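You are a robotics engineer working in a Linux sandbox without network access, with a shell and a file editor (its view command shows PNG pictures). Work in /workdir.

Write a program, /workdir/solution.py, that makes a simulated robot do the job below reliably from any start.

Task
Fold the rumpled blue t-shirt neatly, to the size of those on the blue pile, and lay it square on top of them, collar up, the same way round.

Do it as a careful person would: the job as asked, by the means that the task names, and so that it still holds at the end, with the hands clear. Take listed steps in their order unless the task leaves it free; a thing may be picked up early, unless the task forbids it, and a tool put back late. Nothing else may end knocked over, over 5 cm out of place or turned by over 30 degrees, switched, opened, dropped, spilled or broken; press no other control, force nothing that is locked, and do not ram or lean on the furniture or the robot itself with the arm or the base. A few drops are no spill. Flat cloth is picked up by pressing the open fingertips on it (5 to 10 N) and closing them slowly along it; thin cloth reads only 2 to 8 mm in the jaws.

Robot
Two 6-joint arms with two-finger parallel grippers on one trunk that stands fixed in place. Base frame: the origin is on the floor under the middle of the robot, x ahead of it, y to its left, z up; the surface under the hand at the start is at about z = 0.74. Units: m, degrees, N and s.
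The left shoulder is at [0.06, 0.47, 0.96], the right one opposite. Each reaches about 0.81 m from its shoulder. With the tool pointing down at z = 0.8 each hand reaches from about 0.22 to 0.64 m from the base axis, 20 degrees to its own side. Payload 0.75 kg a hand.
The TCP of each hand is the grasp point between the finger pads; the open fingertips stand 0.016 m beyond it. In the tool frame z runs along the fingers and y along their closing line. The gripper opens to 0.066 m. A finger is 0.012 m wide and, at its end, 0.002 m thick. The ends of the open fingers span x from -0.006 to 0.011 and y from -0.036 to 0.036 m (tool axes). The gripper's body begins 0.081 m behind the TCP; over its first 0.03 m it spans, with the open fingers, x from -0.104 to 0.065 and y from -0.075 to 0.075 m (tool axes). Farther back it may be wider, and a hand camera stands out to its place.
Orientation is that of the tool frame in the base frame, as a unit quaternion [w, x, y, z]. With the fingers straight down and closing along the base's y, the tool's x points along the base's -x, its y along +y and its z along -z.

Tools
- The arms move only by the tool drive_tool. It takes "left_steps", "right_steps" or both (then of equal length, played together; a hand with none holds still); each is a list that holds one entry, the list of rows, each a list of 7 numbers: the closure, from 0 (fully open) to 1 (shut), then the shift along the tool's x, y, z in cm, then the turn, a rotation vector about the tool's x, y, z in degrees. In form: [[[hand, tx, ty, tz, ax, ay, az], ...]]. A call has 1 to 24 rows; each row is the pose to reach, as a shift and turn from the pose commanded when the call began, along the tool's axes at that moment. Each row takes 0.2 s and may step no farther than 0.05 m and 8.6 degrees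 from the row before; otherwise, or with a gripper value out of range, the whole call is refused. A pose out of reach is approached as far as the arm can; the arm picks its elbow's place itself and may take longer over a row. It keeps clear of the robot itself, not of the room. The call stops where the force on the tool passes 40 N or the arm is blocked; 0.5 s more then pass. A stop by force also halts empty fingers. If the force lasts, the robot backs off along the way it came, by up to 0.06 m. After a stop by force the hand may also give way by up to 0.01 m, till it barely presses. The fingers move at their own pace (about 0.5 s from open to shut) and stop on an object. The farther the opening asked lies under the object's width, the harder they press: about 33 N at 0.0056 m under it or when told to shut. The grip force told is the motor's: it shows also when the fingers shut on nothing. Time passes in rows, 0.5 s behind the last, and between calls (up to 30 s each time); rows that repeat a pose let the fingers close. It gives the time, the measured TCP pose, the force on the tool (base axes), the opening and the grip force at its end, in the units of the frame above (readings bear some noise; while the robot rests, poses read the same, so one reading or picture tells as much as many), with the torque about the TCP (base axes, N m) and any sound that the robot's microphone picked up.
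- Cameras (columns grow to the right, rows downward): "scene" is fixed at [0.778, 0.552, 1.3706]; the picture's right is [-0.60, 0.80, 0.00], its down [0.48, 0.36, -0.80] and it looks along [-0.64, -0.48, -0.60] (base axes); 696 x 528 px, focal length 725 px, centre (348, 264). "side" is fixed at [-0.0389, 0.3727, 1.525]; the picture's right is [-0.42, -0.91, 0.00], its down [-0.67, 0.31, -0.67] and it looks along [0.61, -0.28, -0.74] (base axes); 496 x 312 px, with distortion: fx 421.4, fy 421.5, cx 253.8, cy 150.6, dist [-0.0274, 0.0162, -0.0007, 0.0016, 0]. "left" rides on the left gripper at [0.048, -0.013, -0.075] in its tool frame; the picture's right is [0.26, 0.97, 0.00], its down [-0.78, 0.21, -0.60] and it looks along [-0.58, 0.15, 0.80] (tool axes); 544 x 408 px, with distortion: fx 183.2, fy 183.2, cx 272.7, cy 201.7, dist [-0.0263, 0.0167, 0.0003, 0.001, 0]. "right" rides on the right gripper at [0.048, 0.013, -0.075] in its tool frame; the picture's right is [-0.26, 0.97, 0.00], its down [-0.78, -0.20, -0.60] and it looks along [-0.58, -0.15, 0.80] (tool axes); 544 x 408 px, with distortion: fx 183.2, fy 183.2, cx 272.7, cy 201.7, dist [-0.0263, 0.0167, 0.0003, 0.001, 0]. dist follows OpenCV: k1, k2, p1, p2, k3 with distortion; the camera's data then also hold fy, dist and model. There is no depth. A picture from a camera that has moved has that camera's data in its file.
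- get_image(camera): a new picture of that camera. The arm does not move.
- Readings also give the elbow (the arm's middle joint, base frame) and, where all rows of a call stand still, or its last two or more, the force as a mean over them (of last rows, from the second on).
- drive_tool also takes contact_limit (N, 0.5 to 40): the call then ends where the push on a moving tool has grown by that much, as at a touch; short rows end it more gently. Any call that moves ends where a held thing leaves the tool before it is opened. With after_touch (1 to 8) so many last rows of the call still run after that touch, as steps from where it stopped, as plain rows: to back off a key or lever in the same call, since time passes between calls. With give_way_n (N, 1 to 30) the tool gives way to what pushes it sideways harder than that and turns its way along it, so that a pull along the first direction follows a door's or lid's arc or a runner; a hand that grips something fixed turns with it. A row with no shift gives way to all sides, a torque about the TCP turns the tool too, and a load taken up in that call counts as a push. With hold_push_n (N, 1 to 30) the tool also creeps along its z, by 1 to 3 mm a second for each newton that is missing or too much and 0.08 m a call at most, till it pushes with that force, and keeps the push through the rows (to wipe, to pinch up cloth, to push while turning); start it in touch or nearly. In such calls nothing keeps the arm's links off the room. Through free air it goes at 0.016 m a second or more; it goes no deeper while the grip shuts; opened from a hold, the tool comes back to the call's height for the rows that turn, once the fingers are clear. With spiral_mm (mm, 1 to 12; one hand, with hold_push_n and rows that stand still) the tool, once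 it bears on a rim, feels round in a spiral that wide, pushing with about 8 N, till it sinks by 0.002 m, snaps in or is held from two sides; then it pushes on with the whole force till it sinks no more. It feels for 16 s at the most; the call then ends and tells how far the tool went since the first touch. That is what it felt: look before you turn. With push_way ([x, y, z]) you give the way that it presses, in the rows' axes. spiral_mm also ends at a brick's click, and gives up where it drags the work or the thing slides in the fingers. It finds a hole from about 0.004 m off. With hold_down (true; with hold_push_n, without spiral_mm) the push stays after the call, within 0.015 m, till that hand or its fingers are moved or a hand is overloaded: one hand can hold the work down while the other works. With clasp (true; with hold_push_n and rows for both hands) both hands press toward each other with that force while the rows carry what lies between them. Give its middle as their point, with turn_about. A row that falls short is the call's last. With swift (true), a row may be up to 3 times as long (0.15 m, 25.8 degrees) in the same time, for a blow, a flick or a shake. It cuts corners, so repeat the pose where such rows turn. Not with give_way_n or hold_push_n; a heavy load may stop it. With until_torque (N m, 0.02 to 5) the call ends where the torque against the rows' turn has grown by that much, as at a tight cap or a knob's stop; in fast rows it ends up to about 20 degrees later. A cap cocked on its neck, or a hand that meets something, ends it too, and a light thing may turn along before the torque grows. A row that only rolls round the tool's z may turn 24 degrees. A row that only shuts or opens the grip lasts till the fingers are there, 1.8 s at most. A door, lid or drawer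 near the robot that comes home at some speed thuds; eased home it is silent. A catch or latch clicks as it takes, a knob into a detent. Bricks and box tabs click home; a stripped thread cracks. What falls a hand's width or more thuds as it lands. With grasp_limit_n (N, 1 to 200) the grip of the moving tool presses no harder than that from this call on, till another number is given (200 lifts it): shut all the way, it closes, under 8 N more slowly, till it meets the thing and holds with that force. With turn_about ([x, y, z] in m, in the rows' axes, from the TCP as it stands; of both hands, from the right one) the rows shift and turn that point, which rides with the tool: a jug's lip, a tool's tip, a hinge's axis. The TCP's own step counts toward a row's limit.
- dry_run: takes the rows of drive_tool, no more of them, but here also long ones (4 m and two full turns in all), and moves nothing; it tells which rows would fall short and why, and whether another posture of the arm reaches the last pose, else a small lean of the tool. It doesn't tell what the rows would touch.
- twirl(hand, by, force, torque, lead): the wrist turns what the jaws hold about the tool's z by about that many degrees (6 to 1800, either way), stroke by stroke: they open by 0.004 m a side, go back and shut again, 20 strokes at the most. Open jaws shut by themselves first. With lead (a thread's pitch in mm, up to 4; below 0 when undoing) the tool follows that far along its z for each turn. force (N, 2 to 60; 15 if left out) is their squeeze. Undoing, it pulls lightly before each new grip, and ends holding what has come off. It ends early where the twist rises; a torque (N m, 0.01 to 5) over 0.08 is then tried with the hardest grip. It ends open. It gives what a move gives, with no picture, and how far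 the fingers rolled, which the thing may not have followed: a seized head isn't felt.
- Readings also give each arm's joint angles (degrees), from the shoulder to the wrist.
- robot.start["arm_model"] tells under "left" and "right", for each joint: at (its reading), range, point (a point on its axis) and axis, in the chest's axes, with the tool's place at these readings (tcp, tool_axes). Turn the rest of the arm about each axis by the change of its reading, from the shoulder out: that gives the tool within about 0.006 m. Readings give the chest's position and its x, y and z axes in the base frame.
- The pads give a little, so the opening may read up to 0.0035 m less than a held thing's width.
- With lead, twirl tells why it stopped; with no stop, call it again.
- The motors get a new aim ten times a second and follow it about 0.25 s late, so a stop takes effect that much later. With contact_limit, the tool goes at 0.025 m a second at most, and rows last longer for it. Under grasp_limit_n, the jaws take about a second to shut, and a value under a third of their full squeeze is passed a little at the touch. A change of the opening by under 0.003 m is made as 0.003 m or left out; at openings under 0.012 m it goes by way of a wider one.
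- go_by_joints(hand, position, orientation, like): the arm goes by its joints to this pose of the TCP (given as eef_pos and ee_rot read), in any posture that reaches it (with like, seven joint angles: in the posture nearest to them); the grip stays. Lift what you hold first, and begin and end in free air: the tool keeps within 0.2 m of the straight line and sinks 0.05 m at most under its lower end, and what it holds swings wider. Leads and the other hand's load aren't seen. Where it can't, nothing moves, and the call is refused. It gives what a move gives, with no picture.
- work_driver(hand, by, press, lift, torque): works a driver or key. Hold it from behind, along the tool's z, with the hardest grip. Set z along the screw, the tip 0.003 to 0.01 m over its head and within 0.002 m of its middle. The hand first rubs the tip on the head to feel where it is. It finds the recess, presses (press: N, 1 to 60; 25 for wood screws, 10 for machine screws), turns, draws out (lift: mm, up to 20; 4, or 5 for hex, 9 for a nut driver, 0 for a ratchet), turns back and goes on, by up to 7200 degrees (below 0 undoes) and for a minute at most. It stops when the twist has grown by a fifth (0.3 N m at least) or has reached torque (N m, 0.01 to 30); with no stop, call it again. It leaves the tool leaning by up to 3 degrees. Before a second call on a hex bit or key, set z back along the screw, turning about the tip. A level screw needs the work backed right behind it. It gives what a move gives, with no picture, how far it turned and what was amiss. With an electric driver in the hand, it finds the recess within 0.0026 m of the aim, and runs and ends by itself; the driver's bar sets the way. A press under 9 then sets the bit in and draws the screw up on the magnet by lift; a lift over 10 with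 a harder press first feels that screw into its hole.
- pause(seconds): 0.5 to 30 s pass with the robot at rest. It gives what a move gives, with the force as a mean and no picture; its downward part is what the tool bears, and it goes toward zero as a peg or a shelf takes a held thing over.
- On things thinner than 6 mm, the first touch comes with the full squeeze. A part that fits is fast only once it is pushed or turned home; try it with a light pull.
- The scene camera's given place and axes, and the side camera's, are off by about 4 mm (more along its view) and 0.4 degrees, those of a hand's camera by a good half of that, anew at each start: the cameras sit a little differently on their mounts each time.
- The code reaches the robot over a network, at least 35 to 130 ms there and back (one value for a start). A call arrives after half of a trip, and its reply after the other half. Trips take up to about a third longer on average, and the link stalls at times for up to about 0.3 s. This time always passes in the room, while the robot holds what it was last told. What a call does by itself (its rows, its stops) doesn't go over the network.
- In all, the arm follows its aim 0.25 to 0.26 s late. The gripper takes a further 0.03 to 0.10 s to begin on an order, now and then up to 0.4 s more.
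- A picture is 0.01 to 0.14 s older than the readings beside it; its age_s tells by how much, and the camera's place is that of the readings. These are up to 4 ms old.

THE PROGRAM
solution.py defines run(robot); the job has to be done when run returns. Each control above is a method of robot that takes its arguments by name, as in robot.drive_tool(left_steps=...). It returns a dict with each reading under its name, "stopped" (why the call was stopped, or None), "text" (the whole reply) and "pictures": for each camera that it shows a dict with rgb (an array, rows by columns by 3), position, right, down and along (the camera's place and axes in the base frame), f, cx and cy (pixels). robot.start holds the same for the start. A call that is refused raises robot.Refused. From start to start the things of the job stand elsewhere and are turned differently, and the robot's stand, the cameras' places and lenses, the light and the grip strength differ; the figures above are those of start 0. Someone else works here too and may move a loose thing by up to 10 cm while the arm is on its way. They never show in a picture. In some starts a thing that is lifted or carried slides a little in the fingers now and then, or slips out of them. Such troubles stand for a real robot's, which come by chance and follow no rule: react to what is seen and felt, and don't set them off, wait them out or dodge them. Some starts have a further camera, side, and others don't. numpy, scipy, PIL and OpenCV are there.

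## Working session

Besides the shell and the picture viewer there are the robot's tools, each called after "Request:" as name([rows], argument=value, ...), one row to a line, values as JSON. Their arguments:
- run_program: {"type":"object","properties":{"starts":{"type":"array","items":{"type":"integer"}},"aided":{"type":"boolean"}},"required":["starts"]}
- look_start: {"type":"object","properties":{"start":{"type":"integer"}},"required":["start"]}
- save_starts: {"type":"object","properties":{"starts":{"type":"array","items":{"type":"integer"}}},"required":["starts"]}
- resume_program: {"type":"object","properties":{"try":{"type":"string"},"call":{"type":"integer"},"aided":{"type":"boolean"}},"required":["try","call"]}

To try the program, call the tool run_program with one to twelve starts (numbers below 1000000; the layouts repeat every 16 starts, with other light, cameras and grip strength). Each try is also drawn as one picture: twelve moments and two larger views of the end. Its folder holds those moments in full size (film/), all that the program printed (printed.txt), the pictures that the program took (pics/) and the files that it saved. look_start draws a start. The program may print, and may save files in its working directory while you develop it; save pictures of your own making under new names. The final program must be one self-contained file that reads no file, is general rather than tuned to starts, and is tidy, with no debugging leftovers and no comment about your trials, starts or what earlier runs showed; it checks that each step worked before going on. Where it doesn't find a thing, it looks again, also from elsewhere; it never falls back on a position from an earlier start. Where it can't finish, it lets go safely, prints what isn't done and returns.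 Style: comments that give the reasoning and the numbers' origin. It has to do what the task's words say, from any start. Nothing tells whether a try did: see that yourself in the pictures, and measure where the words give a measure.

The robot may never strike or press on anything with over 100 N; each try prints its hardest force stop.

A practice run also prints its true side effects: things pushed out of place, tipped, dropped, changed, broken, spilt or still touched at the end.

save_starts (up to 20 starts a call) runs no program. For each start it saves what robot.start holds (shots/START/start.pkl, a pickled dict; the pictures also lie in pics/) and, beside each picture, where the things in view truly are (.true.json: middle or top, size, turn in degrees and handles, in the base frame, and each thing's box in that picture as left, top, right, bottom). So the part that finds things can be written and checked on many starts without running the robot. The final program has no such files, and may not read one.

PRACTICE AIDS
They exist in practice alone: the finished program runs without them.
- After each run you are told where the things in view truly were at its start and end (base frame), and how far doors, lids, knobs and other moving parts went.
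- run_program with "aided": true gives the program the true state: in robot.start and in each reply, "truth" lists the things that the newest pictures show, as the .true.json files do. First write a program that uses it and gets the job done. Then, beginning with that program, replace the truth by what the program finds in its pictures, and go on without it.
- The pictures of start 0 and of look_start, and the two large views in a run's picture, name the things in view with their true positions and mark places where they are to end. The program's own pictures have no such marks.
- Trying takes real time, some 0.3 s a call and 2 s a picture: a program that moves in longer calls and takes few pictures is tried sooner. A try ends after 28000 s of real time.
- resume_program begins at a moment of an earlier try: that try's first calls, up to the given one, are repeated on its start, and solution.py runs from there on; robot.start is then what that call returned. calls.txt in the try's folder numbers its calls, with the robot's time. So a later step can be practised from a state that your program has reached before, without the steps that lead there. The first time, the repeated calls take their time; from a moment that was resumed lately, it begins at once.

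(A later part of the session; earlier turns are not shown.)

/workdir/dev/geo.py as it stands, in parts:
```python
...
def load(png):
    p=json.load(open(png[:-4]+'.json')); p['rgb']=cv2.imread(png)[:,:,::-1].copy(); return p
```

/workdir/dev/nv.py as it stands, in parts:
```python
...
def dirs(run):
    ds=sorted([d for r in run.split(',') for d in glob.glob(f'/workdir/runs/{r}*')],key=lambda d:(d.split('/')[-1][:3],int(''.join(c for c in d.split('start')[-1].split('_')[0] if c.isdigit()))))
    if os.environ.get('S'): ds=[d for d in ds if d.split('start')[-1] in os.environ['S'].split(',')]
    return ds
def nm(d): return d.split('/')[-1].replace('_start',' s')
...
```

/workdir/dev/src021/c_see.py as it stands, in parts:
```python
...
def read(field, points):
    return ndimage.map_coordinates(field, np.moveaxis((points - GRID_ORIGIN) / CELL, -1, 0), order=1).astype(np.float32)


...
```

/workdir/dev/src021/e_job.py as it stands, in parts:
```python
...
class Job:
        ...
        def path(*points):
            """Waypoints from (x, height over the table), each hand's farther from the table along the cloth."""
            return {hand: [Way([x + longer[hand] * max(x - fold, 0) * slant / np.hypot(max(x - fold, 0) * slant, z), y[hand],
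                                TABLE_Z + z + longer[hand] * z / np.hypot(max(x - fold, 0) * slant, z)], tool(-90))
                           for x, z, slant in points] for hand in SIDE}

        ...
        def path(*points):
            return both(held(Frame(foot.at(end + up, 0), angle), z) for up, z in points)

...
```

View /workdir/dev/v.png

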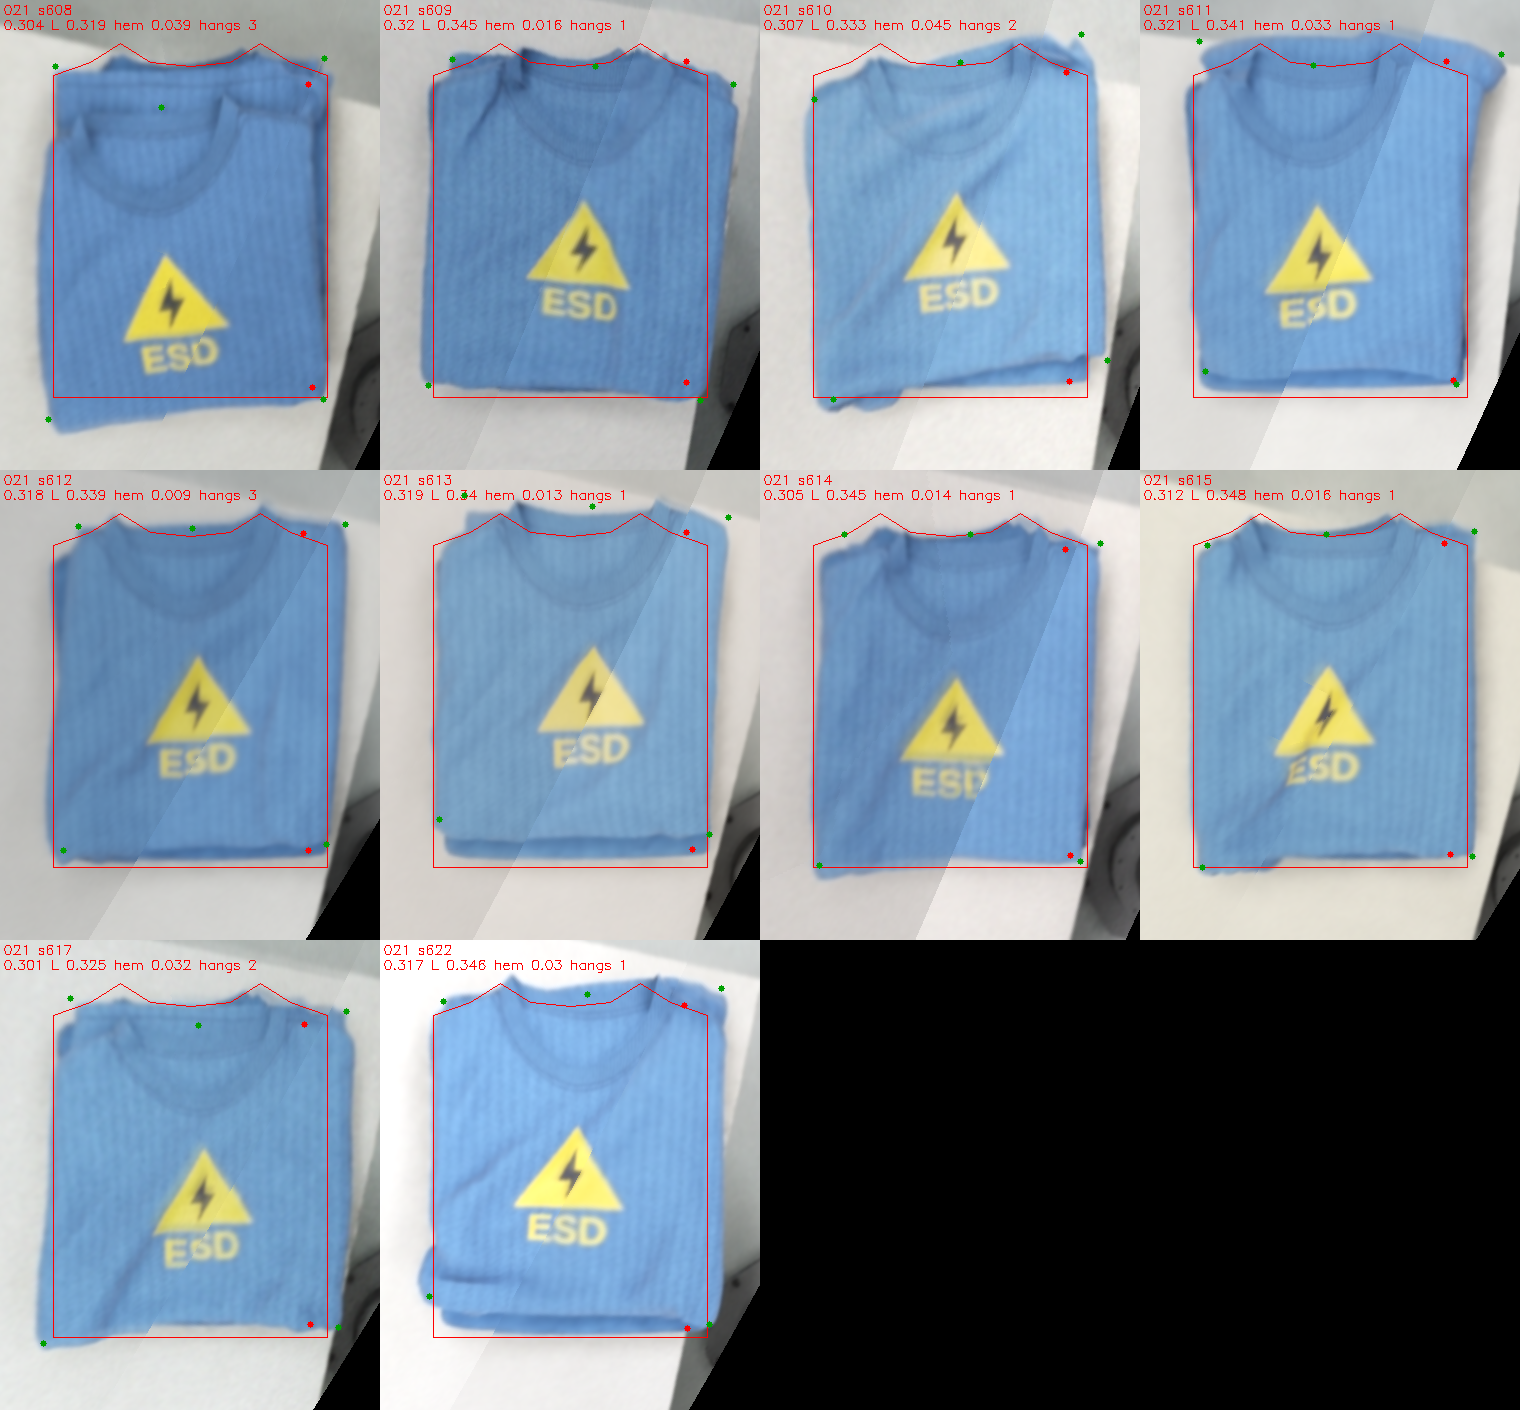

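```bash
cd /workdir && cat dev/t24.py; python dev/t24.py 017,018,019,020,021 2>&1 | cut -c1-220 | tail -70
```

```text
exec(open('/workdir/dev/nv.py').read())
import re
for d in dirs(sys.argv[1]):
    if not os.path.exists(d+'/log.pkl'): continue
    lg=pickle.load(open(d+'/log.pkl','rb')); o=[]
    for step in('spread_out','fold_in_half','hang_by_foot','lay_on_pile'):
        r=[x for x in lg if x[1]==step and 'left_gripper_width' in x[2]]
        if not r: continue
        W=np.array([[x[2][h+'_gripper_width'] for h in SIDE] for x in r[1:]])*1000
        if len(W): o.append(step[:4]+' L %.1f-%.1f R %.1f-%.1f'%(W[:,0].max(),W[:,0].min(),W[:,1].max(),W[:,1].min()))
    s=' | '.join(o)
    if any(float(x)>=6 for x in re.findall(r'\d+\.\d',s)) or '-0.0' in s: print(nm(d),s)
017 s304 spre L 3.0-3.0 R 5.5-3.2 | fold L 2.3-2.1 R 3.2-2.9 | hang L 3.2-3.2 R 3.2-3.2 | lay_ L 3.6-0.0 R 30.0-6.1
017 s305 spre L 2.4-2.4 R 3.2-2.8 | fold L 2.4-2.1 R 2.8-2.8 | hang L 3.2-3.2 R 3.2-3.2 | lay_ L 2.1-0.0 R 30.4-4.2
017 s306 spre L 3.7-3.7 R 3.7-3.4 | fold L 2.2-2.2 R 3.4-3.1 | hang L 3.4-3.1 R 4.0-3.7 | lay_ L 4.7-0.0 R 30.1-6.2
017 s307 spre L 3.3-3.0 R 3.0-3.0 | fold L 2.3-2.3 R 3.0-2.6 | hang L 5.0-4.3 R 5.0-4.0 | lay_ L 3.3-0.0 R 29.7-5.6
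017 s308 spre L 2.5-2.3 R 2.9-2.5 | fold L 2.3-2.2 R 2.5-2.3 | hang L 4.0-2.3 R 4.3-1.4 | lay_ L 3.4-0.0 R 30.4-4.3
017 s310 spre L 3.0-3.0 R 4.0-3.6 | fold L 3.2-3.2 R 3.6-3.0 | hang L 4.6-2.5 R 3.8-2.3 | lay_ L 2.1-0.0 R 30.6-3.4
017 s312 spre L 2.2-2.2 R 3.8-3.2 | fold L 2.3-2.2 R 3.2-2.9 | hang L 4.1-3.8 R 4.1-3.8 | lay_ L 5.0-0.0 R 30.4-3.4
017 s314 spre L 3.0-3.0 R 3.8-3.5 | fold L 2.2-1.9 R 3.5-2.7 | hang L 3.5-2.4 R 3.8-3.2 | lay_ L 5.1-0.0 R 30.0-5.1
017 s315 spre L 2.2-2.2 R 2.4-2.2 | fold L 1.9-1.9 R 2.4-2.2 | hang L 4.3-2.6 R 3.8-3.1 | lay_ L 3.4-0.0 R 30.5-3.6
017 s316 spre L 2.4-2.4 R 2.2-2.2 | fold L 1.9-1.9 R 2.2-1.9 | hang L 3.6-3.1 R 3.8-3.6 | lay_ L 2.2-0.0 R 30.5-3.6
017 s318 spre L 3.0-3.0 R 3.5-3.2 | fold L 2.0-2.0 R 3.0-3.0 | hang L 3.5-3.2 R 4.3-3.0 | lay_ L 3.2-0.0 R 29.7-3.7
017 s319 spre L 2.5-0.2 R 2.2-2.0 | fold L 2.3-2.0 R 2.2-2.0 | hang L 4.9-4.5 R 3.6-3.6 | lay_ L 3.4-3.2 R 7.4-0.0
018 s400 spre L 2.9-2.9 R 3.6-3.2 | fold L 2.8-2.6 R 3.2-2.9 | hang L 3.0-2.9 R 3.2-3.1 | lay_ L 4.5-0.0 R 30.1-4.1
018 s401 spre L 3.6-3.4 R 4.1-3.4 | fold L 1.9-1.9 R 3.4-2.9 | hang L 5.8-3.1 R 2.9-2.6 | lay_ L 4.8-0.0 R 30.5-3.6
018 s402 spre L 2.9-2.7 R 2.7-2.7 | fold L 1.8-1.6 R 2.7-2.6 | hang L 3.4-3.4 R 4.0-3.8 | lay_ L 2.2-0.0 R 30.1-3.0
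018 s403 spre L 3.0-3.0 R 2.7-2.7 | fold L 2.4-2.4 R 2.7-2.7 | hang L 4.5-4.2 R 3.3-3.3 | lay_ L 3.3-0.0 R 30.0-2.1
018 s404 spre L 2.6-2.6 R 2.9-2.9 | fold L 3.1-3.1 R 2.9-2.9 | hang L 3.4-3.4 R 4.2-3.9 | lay_ L 3.9-0.0 R 29.6-4.7
018 s405 spre L 3.1-3.1 R 2.4-2.4 | fold L 2.0-2.0 R 2.4-2.0 | hang L 4.1-3.7 R 3.7-3.4 | lay_ L 4.8-0.0 R 29.9-2.7
018 s407 spre L 2.7-2.7 R 2.7-2.7 | fold L 2.3-2.2 R 2.7-2.6 | hang L 4.8-3.0 R 5.0-3.2 | lay_ L 1.9-0.0 R 29.8-4.8
018 s409 spre L 2.4-2.4 R 3.4-3.4 | fold L 2.0-2.0 R 3.4-3.1 | hang L 3.4-3.1 R 3.7-3.7 | lay_ L 5.1-0.0 R 30.3-3.4
018 s410 spre L 2.9-2.9 R 2.3-2.0 | fold L 3.5-2.9 R 2.0-2.0 | hang L 3.5-3.2 R 3.8-3.5 | lay_ L 3.2-0.0 R 30.4-3.2
018 s413 spre L 2.7-2.7 R 3.4-3.4 | fold L 3.1-3.1 R 3.1-3.1 | hang L 4.4-3.1 R 3.7-3.1 | lay_ L 4.4-0.0 R 30.3-4.4
018 s414 spre L 2.6-2.4 R 2.2-2.0 | fold L 2.2-2.2 R 2.0-2.0 | hang L 3.7-3.4 R 2.8-2.8 | lay_ L 4.9-0.0 R 30.5-3.5
018 s415 spre L 2.9-2.9 R 2.2-2.2 | fold L 2.2-1.5 R 2.2-2.2 | hang L 2.2-2.2 R 3.3-3.3 | lay_ L 4.2-0.0 R 30.1-3.1
019 s512 spre L 3.0-3.0 R 2.0-2.0 | fold L 2.3-2.3 R 2.0-1.7 | hang L 3.6-3.3 R 4.0-3.3 | lay_ L 1.7-0.0 R 30.0-3.0
019 s513 spre L 3.0-3.0 R 3.0-3.0 | fold L 2.7-2.7 R 3.0-2.7 | hang L 7.2-3.8 R 4.2-3.4 | lay_ L 3.4-0.0 R 30.4-5.3
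019 s514 spre L 2.3-2.3 R 2.7-2.7 | fold L 2.3-2.3 R 2.7-2.7 | hang L 3.1-2.7 R 3.5-3.1 | lay_ L 4.3-0.0 R 30.0-2.7
019 s515 spre L 3.0-3.0 R 2.9-2.9 | fold L 2.5-2.3 R 2.9-2.9 | hang L 3.4-2.9 R 4.6-3.6 | lay_ L 5.5-0.0 R 29.6-4.6
019 s517 spre L 2.7-2.6 R 3.1-2.7 | fold L 2.0-2.0 R 2.7-2.6 | hang L 3.2-3.2 R 3.4-3.2 | lay_ L 2.0-0.0 R 29.9-2.9
019 s518 spre L 2.2-1.8 R 4.0-3.6 | fold L 2.4-2.2 R 3.6-3.2 | hang L 3.8-3.2 R 4.0-3.4 | lay_ L 4.8-0.0 R 29.8-4.8
019 s520 spre L 2.3-2.3 R 2.1-2.1 | fold L 2.3-2.3 R 2.1-1.9 | hang L 4.2-3.4 R 6.5-2.1 | lay_ L 2.1-0.0 R 29.8-2.7
019 s522 spre L 3.5-3.5 R 2.1-2.1 | fold L 3.2-3.2 R 2.1-1.8 | hang L 4.2-4.2 R 2.4-1.8 | lay_ L 3.2-0.0 R 29.7-2.8
019 s523 spre L 2.2-2.2 R 3.4-3.1 | fold L 2.4-2.3 R 3.1-3.0 | hang L 5.0-3.5 R 4.4-3.4 | lay_ L 3.5-0.0 R 30.2-4.2
019 s524 spre L 2.5-2.3 R 2.3-2.3 | fold L 2.2-2.0 R 2.3-2.1 | hang L 2.5-2.1 R 2.3-1.3 | lay_ L 2.0-0.0 R 30.2-4.0
019 s525 spre L 3.1-2.9 R 2.2-2.2 | fold L 2.9-2.4 R 2.2-2.2 | hang L 3.7-3.3 R 4.0-3.7 | lay_ L 2.2-0.0 R 29.9-2.9
019 s526 spre L 2.9-2.9 R 2.4-2.1 | fold L 2.2-2.1 R 2.2-2.1 | hang L 3.4-3.0 R 3.7-3.4 | lay_ L 3.4-0.0 R 29.9-2.9
021 s608 spre L 2.7-2.7 R 4.0-3.4 | fold L 2.9-2.9 R 3.4-3.0 | hang L 3.6-2.9 R 4.4-2.9 | lay_ L 3.6-0.0 R 30.0-3.0
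021 s609 spre L 3.3-3.3 R 2.6-2.3 | fold L 2.3-2.3 R 2.3-2.3 | hang L 3.6-3.3 R 4.6-4.3 | lay_ L 3.6-0.0 R 30.0-4.0
021 s610 spre L 2.4-2.4 R 5.2-3.2 | fold L 2.2-2.0 R 3.2-2.8 | hang L 5.0-3.2 R 4.4-3.2 | lay_ L 4.0-0.0 R 30.0-4.0
021 s611 spre L 3.1-2.8 R 3.6-3.1 | fold L 2.2-2.2 R 3.1-2.8 | hang L 3.1-3.1 R 2.2-2.2 | lay_ L 2.5-0.0 R 30.2-3.1
021 s612 spre L 3.2-3.2 R 3.2-2.7 | fold L 2.1-2.1 R 2.7-2.7 | hang L 4.2-4.0 R 6.3-3.8 | lay_ L 3.4-0.0 R 30.4-3.4
021 s613 spre L 3.1-2.9 R 3.2-2.9 | fold L 2.3-2.2 R 2.9-2.9 | hang L 3.4-3.2 R 3.4-3.2 | lay_ L 2.2-0.0 R 30.1-4.0
021 s614 spre L 3.0-2.8 R 2.2-2.0 | fold L 2.0-1.8 R 2.2-2.0 | hang L 4.6-3.2 R 3.2-3.2 | lay_ L 4.6-0.0 R 29.6-3.6
021 s615 spre L 2.6-2.6 R 5.6-3.3 | fold L 2.6-2.6 R 3.3-3.0 | hang L 3.3-3.3 R 4.3-4.0 | lay_ L 3.3-0.0 R 30.0-2.6
021 s617 spre L 3.2-3.2 R 3.6-3.4 | fold L 1.9-1.9 R 3.4-3.2 | hang L 3.6-3.1 R 4.8-4.3 | lay_ L 4.1-0.0 R 29.8-4.4
021 s621 spre L 2.9-2.9 R 3.2-3.2 | fold L 2.9-2.9 R 3.2-2.9 | hang L 4.8-3.8 R 5.8-3.5 | lay_ L 7.0-0.0 R 2.9-2.9
021 s622 spre L 3.3-3.3 R 2.6-2.6 | fold L 3.3-3.3 R 2.6-2.6 | hang L 3.3-3.3 R 4.4-4.1 | lay_ L 3.3-0.0 R 30.3-5.2
```

```bash
cd /workdir && for d in runs/021_start621 runs/017_start319; do echo $d; grep -n -A70 -E "^span" $d/dbg.txt | head -60 | cut -c1-200; grep -B14 -E "^span" $d/dbg.txt | cut -c1-200; done
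```

```text
runs/021_start621
338:span 0.319 L 0.337 hem 0.006 hangs 2
339-[176 lay_on_pile t=271.7 real=2730]  
340-    l [0.314 0.052 0.789] off [ -6.  10. -17.] F[-1.  2. -7.] w0.0074 
341-    r [ 0.606 -0.041  0.776] off [ -9.  -5. -31.] F[ 9.  8. -6.] w0.0029 
342-[180 lay_on_pile t=272.7 real=2747] go_by_joints 
343-    l [0.316 0.05  0.79 ] off [ -4.   8. -16.] F[-0.  0. -1.] w0.007 
344-    r [ 0.606 -0.041  0.776] off [ -9.  -5. -30.] F[10.  8. -6.] w0.0029 
345-[181 lay_on_pile t=273.5 real=2756] go_by_joints 
346-    l [0.317 0.05  0.79 ] off [ -4.   8. -16.] F[ 1.  0. -1.] w0.007 
347-    r [ 0.607 -0.04   0.778] off [ -7.  -4. -29.] F[12. 11. -2.] w0.0029 
348-[182 lay_on_pile t=278.1 real=2814]  
349-    l [0.314 0.074 1.289] off [  7.  -9. -21.] F[ 5. -6.  3.] w0.007 
350-    r [ 0.544 -0.131  1.276] off [ 11.  12. -34.] F[-2.  1. -7.] w0.0029 
351-[185 lay_on_pile t=282.7 real=2864]  
352-    l [ 0.325 -0.191  1.302] off [  3.  -5. -18.] F[ -7.  19. -11.] w0.007 
353-    r [ 0.427 -0.485  1.313] off [ 4.  4. -7.] F[ -8.   4. -15.] w0.0029 
354-[186 lay_on_pile t=284.2 real=2881] pause 
355-    l [ 0.324 -0.191  1.303] off [  3.  -5. -17.] F[-5. 17. -9.] w0.007 
356-    r [ 0.427 -0.486  1.313] off [ 4.  3. -7.] F[ -6.   3. -13.] w0.0029 
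357-[190 lay_on_pile t=285.6 real=2899]  
358-    l [ 0.333 -0.19   1.268] off [  2.  -7. -17.] F[ 3. -7.  4.] w0.007 
359-    r [ 0.434 -0.484  1.28 ] off [ 1.  1. -5.] F[-10.   2. -19.] w0.0029 
360-[191 lay_on_pile t=287.4 real=2930]  stopped in row 5 (left hand): the held thing left the tool; the comman
361-    l [ 0.409 -0.155  1.203] off [-7. -6. -9.] F[-2.  3. -2.] w0.0 
362-    r [ 0.514 -0.462  1.192] off [-3. -3. -8.] F[ 2.  0. -2.] w0.0029 
363-SETBACK the shirt has left the left hand
364-[192 let_go t=288.2 real=2941] go_by_joints 
365-    l [ 0.408 -0.155  1.203] off [-1. -1.  0.] F[-1.  4. -2.] w0.0 
366-    r [ 0.514 -0.463  1.187] off [ 0. -1. -5.] F[-14.  -1. -14.] w0.0029 
367-[193 let_go t=291.1 real=2978]  
368-    r [ 0.487 -0.079  1.191] off [ 37. -79. 401.] F[ -0. -34.  -2.] w0.0029 row 11 (row 11: the arm would meet the other arm; short by 0.037 m and 3.0 degre
369-[194 let_go t=291.9 real=2986]  
370-    r [ 0.488 -0.078  1.192] off [ 38. -78. 402.] F[  6. -28.   5.] w0.0029 row 1 (row 1: the arm would meet the other arm; short by 0.04 m and 4.0 degrees)
371-REFUSED release go_by_joints it found no way there; nothing moved
372-[195 release t=294.1 real=3034]  
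373-    r [ 0.476 -0.035  1.272] off [-13.  43. -35.] F[12. 10.  9.] w0.0298 
374-[196 look t=294.9 real=3035] go_by_joints 
375-    l [ 0.407 -0.157  1.199] off [-2. -2. -4.] F[-1.  1.  2.] w0.0 
376-    r [ 0.474 -0.034  1.275] off [-15.  44. -32.] F[8. 8. 7.] w0.0298 
377-[197 look t=295.8 real=3036] go_by_joints 
378-    l [ 0.408 -0.157  1.197] off [-1. -3. -6.] F[-2.  4.  1.] w0.0 
379-    r [ 0.497 -0.067  1.283] off [  9.  11. -24.] F[14. 12. 13.] w0.0298 
380-[198 look t=300.8 real=3043]  
381-    l [0.365 0.325 1.121] off [ 5. -5. -9.] F[ 9. -6.  6.] w0.0 
382-    r [ 0.362 -0.139  1.099] off [ 2.  1. -1.] F[-0. -1.  2.] w0.0 
383-[201 look t=302.3 real=3047]  
384-    l [0.448 0.301 1.195] off [-2.  1. -5.] F[-11.   6. -12.] w0.0 
385-    r [ 0.446 -0.14   1.172] off [-4.  0. -8.] F[-12. -10. -12.] w0.0 
386-pile [ 0.463 -0.306] -72.376 score 0.66069996
387-pack foot [ 0.356 -0.069] -19.0 0.5470876 width 0.48 collar [0.361 0.035] 4.0 skew 4.817 clear 0.048745938 hem -0.344 foot [0.005, -0.003, 0.003, 0.04, 0.04]
388-push (array([ 0.1  , -0.137]), array([0., 1.]), 0.07999999999999999) goal [ 0.514 -0.342] 1.0 limit inf
389-[204 push t=306.6 real=3055]  
390-    r [ 0.323 -0.452  0.88 ] off [-1.  3. -0.] F[2. 0. 5.] w0.0 
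391-[205 push t=308.4 real=3058]  
392-    r [ 0.325 -0.455  0.766] off [1. 1. 1.] F[4. 0. 5.] w0.0 
393-[206 push t=312.4 real=3107]  
394-    r [ 0.502 -0.441  0.744] off [-7. -3. -5.] F[-12.  -1.   3.] w0.0 
395-[207 push t=314.4 real=3115]  
396-    r [ 0.477 -0.463  0.858] off [ -8.   3. -22.] F[-1. -0. -7.] w0.0 
397-[208 look t=317.1 real=3118]  
    r [ 0.616 -0.046  0.746] off [-1. -5. -5.] F[-14. -12.   7.] w0.055 
[168 shut t=257.4 real=2482]  
    r [ 0.614 -0.036  0.747] off [-2.  4. -4.] F[-12.  -8.  10.] w0.0032 
[169 pinch t=260.6 real=2537]  
    l [0.318 0.05  0.824] off [-1.  5. -6.] F[-8. 10.  1.] w0.0448 
[170 pinch t=261.7 real=2555]  
    l [0.321 0.046 0.774] off [ 1.  2. -1.] F[ 2. -2.  4.] w0.0448 
pinch left [0.32  0.044] shift [-0.002 -0.   ] agree 0.999015
[172 pinch t=262.7 real=2571]  
    l [0.318 0.045 0.76 ] off [ 1.  2. -1.] F[ 3. -2.  4.] w0.0448 
[173 pinch t=263.5 real=2584]  
    l [0.317 0.044 0.747] off [1. 1. 1.] F[ 2. -2.  6.] w0.0448 
[175 shut t=270.5 real=2711]  
    l [0.32  0.042 0.745] off [ 4. -0. -0.] F[ 4. -0. 11.] w0.008 
span 0.319 L 0.337 hem 0.006 hangs 2
runs/017_start319
265:span 0.263 length 0.353 slant 0.05
266-[141 lay_on_pile t=217.8 real=2449]  
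267-    l [0.306 0.019 0.786] off [ -5.  10. -18.] F[ 1.  0. -7.] w0.0034 
268-    r [0.559 0.024 0.771] off [-11.  -7. -40.] F[ 4.  4. -7.] w0.0074 
269-[142 lay_on_pile t=218.6 real=2463] go_by_joints 
270-    l [0.308 0.017 0.787] off [ -3.   7. -17.] F[ 1.  0. -2.] w0.0034 
271-    r [0.56  0.025 0.773] off [-10.  -6. -38.] F[ 9.  8. -7.] w0.0074 
272-[143 lay_on_pile t=219.4 real=2476] go_by_joints 
273-    l [0.308 0.016 0.787] off [ -2.   7. -16.] F[ 1.  0. -2.] w0.0034 
274-    r [0.56  0.025 0.774] off [-10.  -6. -37.] F[ 4.  5. -4.] w0.0074 
275-[144 lay_on_pile t=224.0 real=2549]  
276-    l [0.314 0.024 1.289] off [  7. -12. -21.] F[  7. -13.  14.] w0.0034 
277-    r [ 0.542 -0.084  1.278] off [  8.  12. -32.] F[-1.  2. -7.] w0.0072 
278-[145 lay_on_pile t=228.3 real=2621]  
279-    l [ 0.31  -0.188  1.303] off [  3.  -4. -17.] F[-6. 16. -9.] w0.0032 
280-    r [ 0.381 -0.435  1.317] off [ 2.  2. -3.] F[ -8.   1. -18.] w0.007 
281-[146 lay_on_pile t=229.9 real=2641] pause 
282-    l [ 0.31  -0.188  1.305] off [  2.  -4. -15.] F[-4.  8. -3.] w0.0032 
283-    r [ 0.38  -0.436  1.317] off [ 2.  1. -3.] F[ -9.   1. -16.] w0.007 
284-[150 lay_on_pile t=231.3 real=2664]  
285-    l [ 0.316 -0.186  1.269] off [ -1.  -6. -16.] F[-1.  2. -2.] w0.0032 
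286-    r [ 0.389 -0.432  1.283] off [ 1.  1. -2.] F[-2.  0.  1.] w0.007 
287-[151 lay_on_pile t=233.8 real=2720]  stopped in row 6 (right hand): the held thing left the tool; the comma
288-    l [ 0.403 -0.147  1.197] off [ -0.  -3. -14.] F[ 4. -8.  5.] w0.0032 
289-    r [ 0.473 -0.406  1.194] off [ 0. -1. -3.] F[ -8.  -2. -10.] w0.0 
290-SETBACK the shirt has left the right hand
291-[152 let_go t=234.6 real=2734] go_by_joints 
292-    l [ 0.404 -0.149  1.188] off [ 1. -2. -9.] F[ 2. -2.  4.] w0.0032 
293-    r [ 0.473 -0.406  1.194] off [0. 0. 0.] F[ -9.  -1. -10.] w0.0 
294-[153 let_go t=236.9 real=2771]  
295-    l [0.448 0.216 1.181] off [ -2. -84. 391.] F[ 8. -4.  2.] w0.0032 row 9 (row 9: joint 6 at its end (1 is at the shoulder); short by 0.036 m and 1.
296-[154 let_go t=237.7 real=2781]  
297-    l [0.448 0.216 1.18 ] off [ -2. -84. 390.] F[ 9. -4.  3.] w0.0032 row 1 (row 1: joint 6 at its end (1 is at the shoulder); short by 0.04 m and 1.0
298-[155 release t=238.5 real=2792] go_by_joints 
299-    l [0.448 0.217 1.177] off [-0.  1. -3.] F[-1. -0.  0.] w0.0032 
300-    r [ 0.473 -0.406  1.194] off [0. 0. 0.] F[5. 1. 6.] w0.0 
301-[156 release t=240.5 real=2844]  
302-    l [0.448 0.217 1.287] off [ 1.  0. -8.] F[-8.  1. -8.] w0.0302 
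303-[157 look t=241.3 real=2867] go_by_joints 
304-    l [0.449 0.217 1.289] off [ 1.  1. -6.] F[-8.  1. -8.] w0.0302 
305-    r [ 0.473 -0.406  1.193] off [ 0.  0. -1.] F[0. 0. 4.] w0.0 
306-[158 look t=246.0 real=2897]  
307-    l [0.361 0.329 1.128] off [ 1. -1. -2.] F[-4.  2. -4.] w0.0 
308-    r [ 0.359 -0.142  1.095] off [-1. -2. -5.] F[ -9. -11.  -9.] w0.0 
309-[161 look t=247.6 real=2903]  
310-    l [0.449 0.303 1.191] off [-1.  3. -9.] F[-9.  6. -8.] w0.0 
311-    r [ 0.445 -0.141  1.171] off [-5. -1. -9.] F[-11. -10. -10.] w0.0 
312-pile [ 0.443 -0.295] -74.377 score 0.8852298
313-pack foot [0.307 0.173] -18.0 0.19621891 front [0.65  0.165] -6.0 0.2627505 collar [0.621 0.147] -14.0 0.006518836 axis -18.0 False [0.253, 0.309, 0.361, -0.0, -0.0] print [-0.208  0.042]
314-push (array([ 0.1  , -0.143]), array([0., 1.]), 0.06) goal [ 0.46 -0.29] 1.5 limit inf
315-[164 push t=251.4 real=2910]  
316-    r [ 0.299 -0.436  0.879] off [ 1.  3. -1.] F[2. 1. 4.] w0.0 
317-[165 push t=253.1 real=2913]  
318-    r [ 0.299 -0.439  0.767] off [1. 1. 2.] F[ 3. -1.  6.] w0.0 
319-[166 push t=256.9 real=2923]  
320-    r [ 0.436 -0.441  0.745] off [-6. -1. -3.] F[-8.  0.  3.] w0.0 
321-[167 push t=258.7 real=2925]  
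322-    r [ 0.409 -0.459  0.864] off [ -8.   2. -16.] F[ 0.  1. -8.] w0.0 
323-[168 look t=261.2 real=2929]  
324-    r [ 0.361 -0.143  1.09 ] off [  1.  -3. -10.] F[-9. -9. -8.] w0.0 
    r [0.566 0.027 0.751] off [-5. -1. -4.] F[-13. -13.   9.] w0.0659 
[133 shut t=207.6 real=2177]  
    r [0.57  0.031 0.751] off [-1.  3. -5.] F[-7. -6. 10.] w0.0079 
[134 pinch t=210.4 real=2237]  
    l [0.303 0.026 0.822] off [-2.  8. -8.] F[-6.  9.  1.] w0.0446 
[135 pinch t=211.6 real=2265]  
    l [0.304 0.02  0.772] off [-0.  2. -3.] F[ 1. -2.  4.] w0.0446 
pinch left [0.305 0.018] shift [-0.    -0.004] agree 0.9937476
[137 pinch t=212.4 real=2288]  
    l [0.302 0.018 0.757] off [-3.  6. -6.] F[-6.  9.  3.] w0.0446 
[138 pinch t=213.2 real=2309]  
    l [0.305 0.014 0.746] off [-4.  6. -5.] F[-6.  9.  4.] w0.0446 
[140 shut t=216.7 real=2412]  
    l [0.31  0.009 0.744] off [ 2.  1. -7.] F[-2.  7. 10.] w0.0036 
span 0.263 length 0.353 slant 0.05
```

```bash
cd /workdir && grep -l "left the tool" runs/0*/dbg.txt | wc -l; grep -A2 -h "left the tool" runs/0{12,13,14,15,16,17,18,19,21}*/dbg.txt | cut -c1-200 | head -90; grep "has left" runs/0*/dbg.txt
```

```text
28
[87 shut t=172.5 real=1775] stopped in row 12 (left hand): the held thing left the tool; the comma
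    l [0.554 0.291 0.746] off [-3.  1.  3.] F[-4.  1.  2.] w0.0067 
    r [ 0.449 -0.14   1.175] off [-1. -0. -5.] F[-12. -12. -15.] w0.0 
--
[76 shut t=139.6 real=2066] stopped in row 11 (left hand): the held thing left the tool; the comma
    l [0.525 0.308 0.746] off [-3. -1.  4.] F[ 1. -0.  3.] w0.0168 
    r [ 0.449 -0.142  1.174] off [-1. -2. -6.] F[2. 1. 3.] w0.0 
--
[87 shut t=160.1 real=1771] stopped in row 15 (left hand): the held thing left the tool; the comma
    l [0.535 0.331 0.745] off [ 4. -0. 12.] F[-0.  2.  5.] w0.0124 
    r [ 0.448 -0.141  1.173] off [-2. -1. -7.] F[1. 0. 1.] w0.0 
--
[113 undo t=193.3 real=2413] stopped in row 1 (right hand): the held thing left the tool; the comma
    l [0.372 0.252 0.995] off [-8.  2. -5.] F[0. 1. 0.] w0.066 
    r [0.522 0.1   0.758] off [ -4.   7. -55.] F[3. 6. 1.] w0.0118 
--
[43 shut t=76.4 real=1446] stopped in row 6 (left hand): the held thing left the tool; the comman
    l [0.342 0.39  0.743] off [ 8. -6.  4.] F[2. 1. 4.] w0.0212 
    r [ 0.335 -0.028  0.742] off [4. 3. 6.] F[-1. -0.  4.] w0.0229 
--
[126 move* t=209.9 real=2868] stopped in row 7 (left hand): the held thing left the tool; the comman
    l [ 0.427 -0.158  1.161] off [-108.  -52.  144.] F[ 6. -8.  4.] w0.0 
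    r [ 0.606 -0.477  1.111] off [-102.  -58.  114.] F[ 6. -0. -1.] w0.0 
--
[12 move t=20.8 real=529] stopped in row 19 (right hand): the held thing left the tool; the comm
    l [0.208 0.588 1.345] off [-3.  8.  5.] F[0. 1. 4.] w0.0033 
    r [0.213 0.002 1.36 ] off [  2.   2. -10.] F[ -3.  -8. -14.] w0.0 
--
[26 move t=52.4 real=1120] stopped in row 1 (left hand): the held thing left the tool; the comman
    l [0.493 0.43  1.385] off [-7.  5.  5.] F[ 5. -1. 11.] w0.0006 
    r [ 0.507 -0.097  1.365] off [  7.   3. -15.] F[5. 5. 8.] w0.0022 
--
[40 fold_in_half t=66.9 real=975]  stopped in row 9 (left hand): the held thing left the tool; the comman
    l [0.52  0.565 1.188] off [305.  56. 163.] F[-6. -1. -9.] w0.0 
    r [ 0.255 -0.01   1.026] off [ 3. -2.  7.] F[4. 9. 6.] w0.0019 
--
[127 shut t=189.0 real=1927]  stopped in row 6 (left hand): the held thing left the tool; the comman
    l [0.316 0.37  0.743] off [ 3. -1. -1.] F[-1. -0.  8.] w0.022 
    r [ 0.32  -0.052  0.743] off [-0.  2. -3.] F[-3. -3.  4.] w0.022 
--
[159 shut t=243.8 real=2497]  stopped in row 12 (right hand): the held thing left the tool; the comm
    r [0.569 0.029 0.756] off [1. 1. 2.] F[2. 2. 2.] w0.0086 
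[160 shut t=244.6 real=2516]  
--
[16 spread_out t=19.1 real=300]  stopped in row 3 (left hand): the held thing left the tool; the comman
    l [0.652 0.373 0.824] off [ -3.   1. -25.] F[-3.  0. -1.] w0.0 
    r [ 0.428 -0.109  0.82 ] off [ -5.  -2. -23.] F[4. 4. 1.] w0.0055 
--
[125 shut t=191.3 real=1945]  stopped in row 12 (right hand): the held thing left the tool; the comm
    r [0.583 0.002 0.749] off [ 3. -2. -7.] F[10. 11. -0.] w0.0091 
[126 shut t=192.1 real=1963]  
--
[34 shut t=45.9 real=1171]  stopped in row 6 (left hand): the held thing left the tool; the comman
    l [ 0.283 -0.029  0.742] off [-0.  3. -6.] F[ 0. -0.  5.] w0.0213 
[35 shut t=47.1 real=1202]  
--
[15 shut t=18.5 real=269]  stopped in row 7 (left hand): the held thing left the tool; the comman
    l [0.481 0.425 0.743] off [ 8. -8.  6.] F[0. 3. 5.] w0.016 
    r [ 0.492 -0.105  0.74 ] off [2. 8. 5.] F[-7. -6.  2.] w0.0142 
--
[151 lay_on_pile t=233.8 real=2720]  stopped in row 6 (right hand): the held thing left the tool; the comma
    l [ 0.403 -0.147  1.197] off [ -0.  -3. -14.] F[ 4. -8.  5.] w0.0032 
    r [ 0.473 -0.406  1.194] off [ 0. -1. -3.] F[ -8.  -2. -10.] w0.0 
--
[208 spread_out t=325.3 real=3505]  stopped in row 11 (left hand): the held thing left the tool; the comma
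    l [0.415 0.44  0.997] off [ 202. -115. -343.] F[-5.  1.  1.] w0.0002 
    r [0.375 0.034 0.991] off [ 162.   34. -379.] F[-3. -5. -1.] w0.002 
--
[34 shut t=47.0 real=623]  stopped in row 6 (left hand): the held thing left the tool; the comman
    l [ 0.305 -0.037  0.743] off [-2.  3. -5.] F[ 1. -1.  5.] w0.0208 
[35 shut t=48.1 real=639]  
--
[139 shut t=204.5 real=1623]  stopped in row 6 (left hand): the held thing left the tool; the comman
    l [0.458 0.437 0.743] off [ 3. -2. -1.] F[ 1. -1.  4.] w0.0208 
    r [0.316 0.046 0.742] off [ -0.  -1. -17.] F[ 8. 16.  3.] w0.0187 
--
[109 shut t=162.4 real=1153]  stopped in row 6 (left hand): the held thing left the tool; the comman
    l [0.296 0.456 0.744] off [6. 0. 2.] F[1. 1. 7.] w0.0215 
    r [0.318 0.052 0.745] off [ 1. -2. -7.] F[-3. -5.  3.] w0.0228 
--
[117 shut t=197.8 real=1438]  stopped in row 6 (left hand): the held thing left the tool; the comman
    l [0.31  0.435 0.744] off [3. 0. 0.] F[-1.  0.  5.] w0.0216 
    r [0.328 0.03  0.743] off [ -1.  -2. -10.] F[-6. -9.  2.] w0.0228 
--
[15 shut t=14.3 real=96]  stopped in row 7 (left hand): the held thing left the tool; the comman
    l [0.476 0.427 0.743] off [ 7. -8.  5.] F[-2.  0.  4.] w0.0176 
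    r [ 0.487 -0.101  0.741] off [2. 8. 7.] F[ -8. -10.   1.] w0.0166 
--
[34 shut t=47.1 real=710]  stopped in row 6 (left hand): the held thing left the tool; the comman
    l [ 0.354 -0.037  0.742] off [-1.  2. -7.] F[-2.  5.  3.] w0.0214 
runs/016_start208/dbg.txt:SETBACK the shirt has left the left hand
runs/016_start220/dbg.txt:SETBACK the shirt has left the left hand
runs/017_start319/dbg.txt:SETBACK the shirt has left the right hand
runs/017_start319/dbg.txt:SETBACK the shirt has left the left hand
runs/021_start621/dbg.txt:SETBACK the shirt has left the left handgrep: runs/014*/dbg.txt: No such file or directory
grep: runs/015*/dbg.txt: No such file or directory
```

```bash
cd /workdir && cat > dev/t27.py <<'E'
exec(open('/workdir/dev/nv.py').read())
np.set_printoptions(precision=3,suppress=True,linewidth=250,legacy='1.25')
for d in dirs(sys.argv[1]):
    if not os.path.exists(d+'/log.pkl'): continue
    lg=pickle.load(open(d+'/log.pkl','rb')); last={}; since={}
    for x in lg:
        for k in since: since[k].add(x[1])
        for t in x[2].get('truth') or []:
            if t['name']=='blue t-shirt' or 'centre' not in t: continue
            k=t['name']; c=np.array(t['centre'][:2])
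            if k in last and np.linalg.norm(c-last[k])>0.012 and 'push' not in since[k]: print(nm(d),x[0],k,last[k],c,since[k])
            last[k]=c; since[k]=set()
E
python dev/t27.py 012,013,016,017,018,019,021 | head -40; grep -h "does not lie" runs/0*/dbg.txt | wc -l;  grep "does not lie" runs/0*/dbg.txt
```

```text
012 s0 1 folded blue t-shirt [ 0.462 -0.291] [ 0.48  -0.298] set()
012 s0 2 folded blue t-shirt [ 0.48  -0.298] [ 0.462 -0.291] {'pic left'}
012 s0 2 folded blue t-shirt [ 0.462 -0.291] [ 0.48  -0.298] set()
012 s0 3 folded blue t-shirt [ 0.48  -0.298] [ 0.462 -0.291] {'pic right'}
012 s0 3 folded blue t-shirt [ 0.462 -0.291] [ 0.48  -0.298] set()
012 s0 4 folded blue t-shirt [ 0.48  -0.298] [ 0.462 -0.291] {'look'}
012 s0 7 folded blue t-shirt [ 0.462 -0.291] [ 0.48  -0.298] set()
012 s0 8 folded blue t-shirt [ 0.48  -0.298] [ 0.462 -0.291] {'down'}
012 s0 8 folded blue t-shirt [ 0.462 -0.291] [ 0.48  -0.298] set()
012 s0 9 folded blue t-shirt [ 0.48  -0.298] [ 0.462 -0.291] {'pic left'}
012 s0 9 folded blue t-shirt [ 0.462 -0.291] [ 0.48  -0.298] set()
012 s0 10 folded blue t-shirt [ 0.48  -0.298] [ 0.462 -0.291] {'pic right'}
012 s0 10 folded blue t-shirt [ 0.462 -0.291] [ 0.48  -0.298] set()
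012 s0 11 folded blue t-shirt [ 0.48  -0.298] [ 0.462 -0.291] {'shut'}
012 s0 11 folded blue t-shirt [ 0.462 -0.291] [ 0.48  -0.298] set()
012 s0 13 folded blue t-shirt [ 0.48  -0.298] [ 0.462 -0.291] {'move'}
012 s0 14 folded blue t-shirt [ 0.462 -0.291] [ 0.48  -0.298] set()
012 s0 15 folded blue t-shirt [ 0.48  -0.298] [ 0.462 -0.291] {'release'}
012 s0 15 folded blue t-shirt [ 0.462 -0.291] [ 0.48  -0.298] set()
012 s0 16 folded blue t-shirt [ 0.48  -0.298] [ 0.462 -0.291] {'look'}
012 s0 16 folded blue t-shirt [ 0.462 -0.291] [ 0.48  -0.298] set()
012 s0 17 folded blue t-shirt [ 0.48  -0.298] [ 0.462 -0.291] {'pic left'}
012 s0 17 folded blue t-shirt [ 0.462 -0.291] [ 0.48  -0.298] set()
012 s0 18 folded blue t-shirt [ 0.48  -0.298] [ 0.462 -0.291] {'look'}
012 s0 18 folded blue t-shirt [ 0.462 -0.291] [ 0.48  -0.298] set()
012 s0 19 folded blue t-shirt [ 0.48  -0.298] [ 0.462 -0.291] {'pic left'}
012 s0 19 folded blue t-shirt [ 0.462 -0.291] [ 0.48  -0.298] set()
012 s0 20 folded blue t-shirt [ 0.48  -0.298] [ 0.462 -0.291] {'pic scene'}
012 s0 20 folded blue t-shirt [ 0.462 -0.291] [ 0.48  -0.298] set()
012 s0 21 folded blue t-shirt [ 0.48  -0.298] [ 0.462 -0.291] {'over'}
012 s0 21 folded blue t-shirt [ 0.462 -0.291] [ 0.48  -0.298] set()
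012 s0 22 folded blue t-shirt [ 0.48  -0.298] [ 0.462 -0.291] {'down'}
012 s0 22 folded blue t-shirt [ 0.462 -0.291] [ 0.48  -0.298] set()
012 s0 23 folded blue t-shirt [ 0.48  -0.298] [ 0.462 -0.291] {'pic left'}
012 s0 23 folded blue t-shirt [ 0.462 -0.291] [ 0.48  -0.298] set()
012 s0 24 folded blue t-shirt [ 0.48  -0.298] [ 0.462 -0.291] {'shut'}
012 s0 24 folded blue t-shirt [ 0.462 -0.291] [ 0.48  -0.298] set()
012 s0 28 folded blue t-shirt [ 0.48  -0.298] [ 0.462 -0.291] {'move', 'pic scene'}
012 s0 28 folded blue t-shirt [ 0.462 -0.291] [ 0.48  -0.298] set()
012 s0 29 folded blue t-shirt [ 0.48  -0.298] [ 0.462 -0.291] {'pic scene'}
1
runs/019_start513/dbg.txt:SETBACK the shirt does not lie where it was seenTraceback (most recent call last):
  File "/workdir/dev/t27.py", line 11, in <module>
    if k in last and np.linalg.norm(c-last[k])>0.012 and 'push' not in since[k]: print(nm(d),x[0],k,last[k],c,since[k])
                                                                                 ~~~~~^^^^^^^^^^^^^^^^^^^^^^^^^^^^^^^^^
BrokenPipeError: [Errno 32] Broken pipe
```

```bash
cd /workdir && sed -i "s/k=t\['name'\];/k=t['name']+str(t['centre'][2]>0.76);/" dev/t27.py && python dev/t27.py 012,013,016,017,018,019,021 | head -40
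```

```text
(no output)
```

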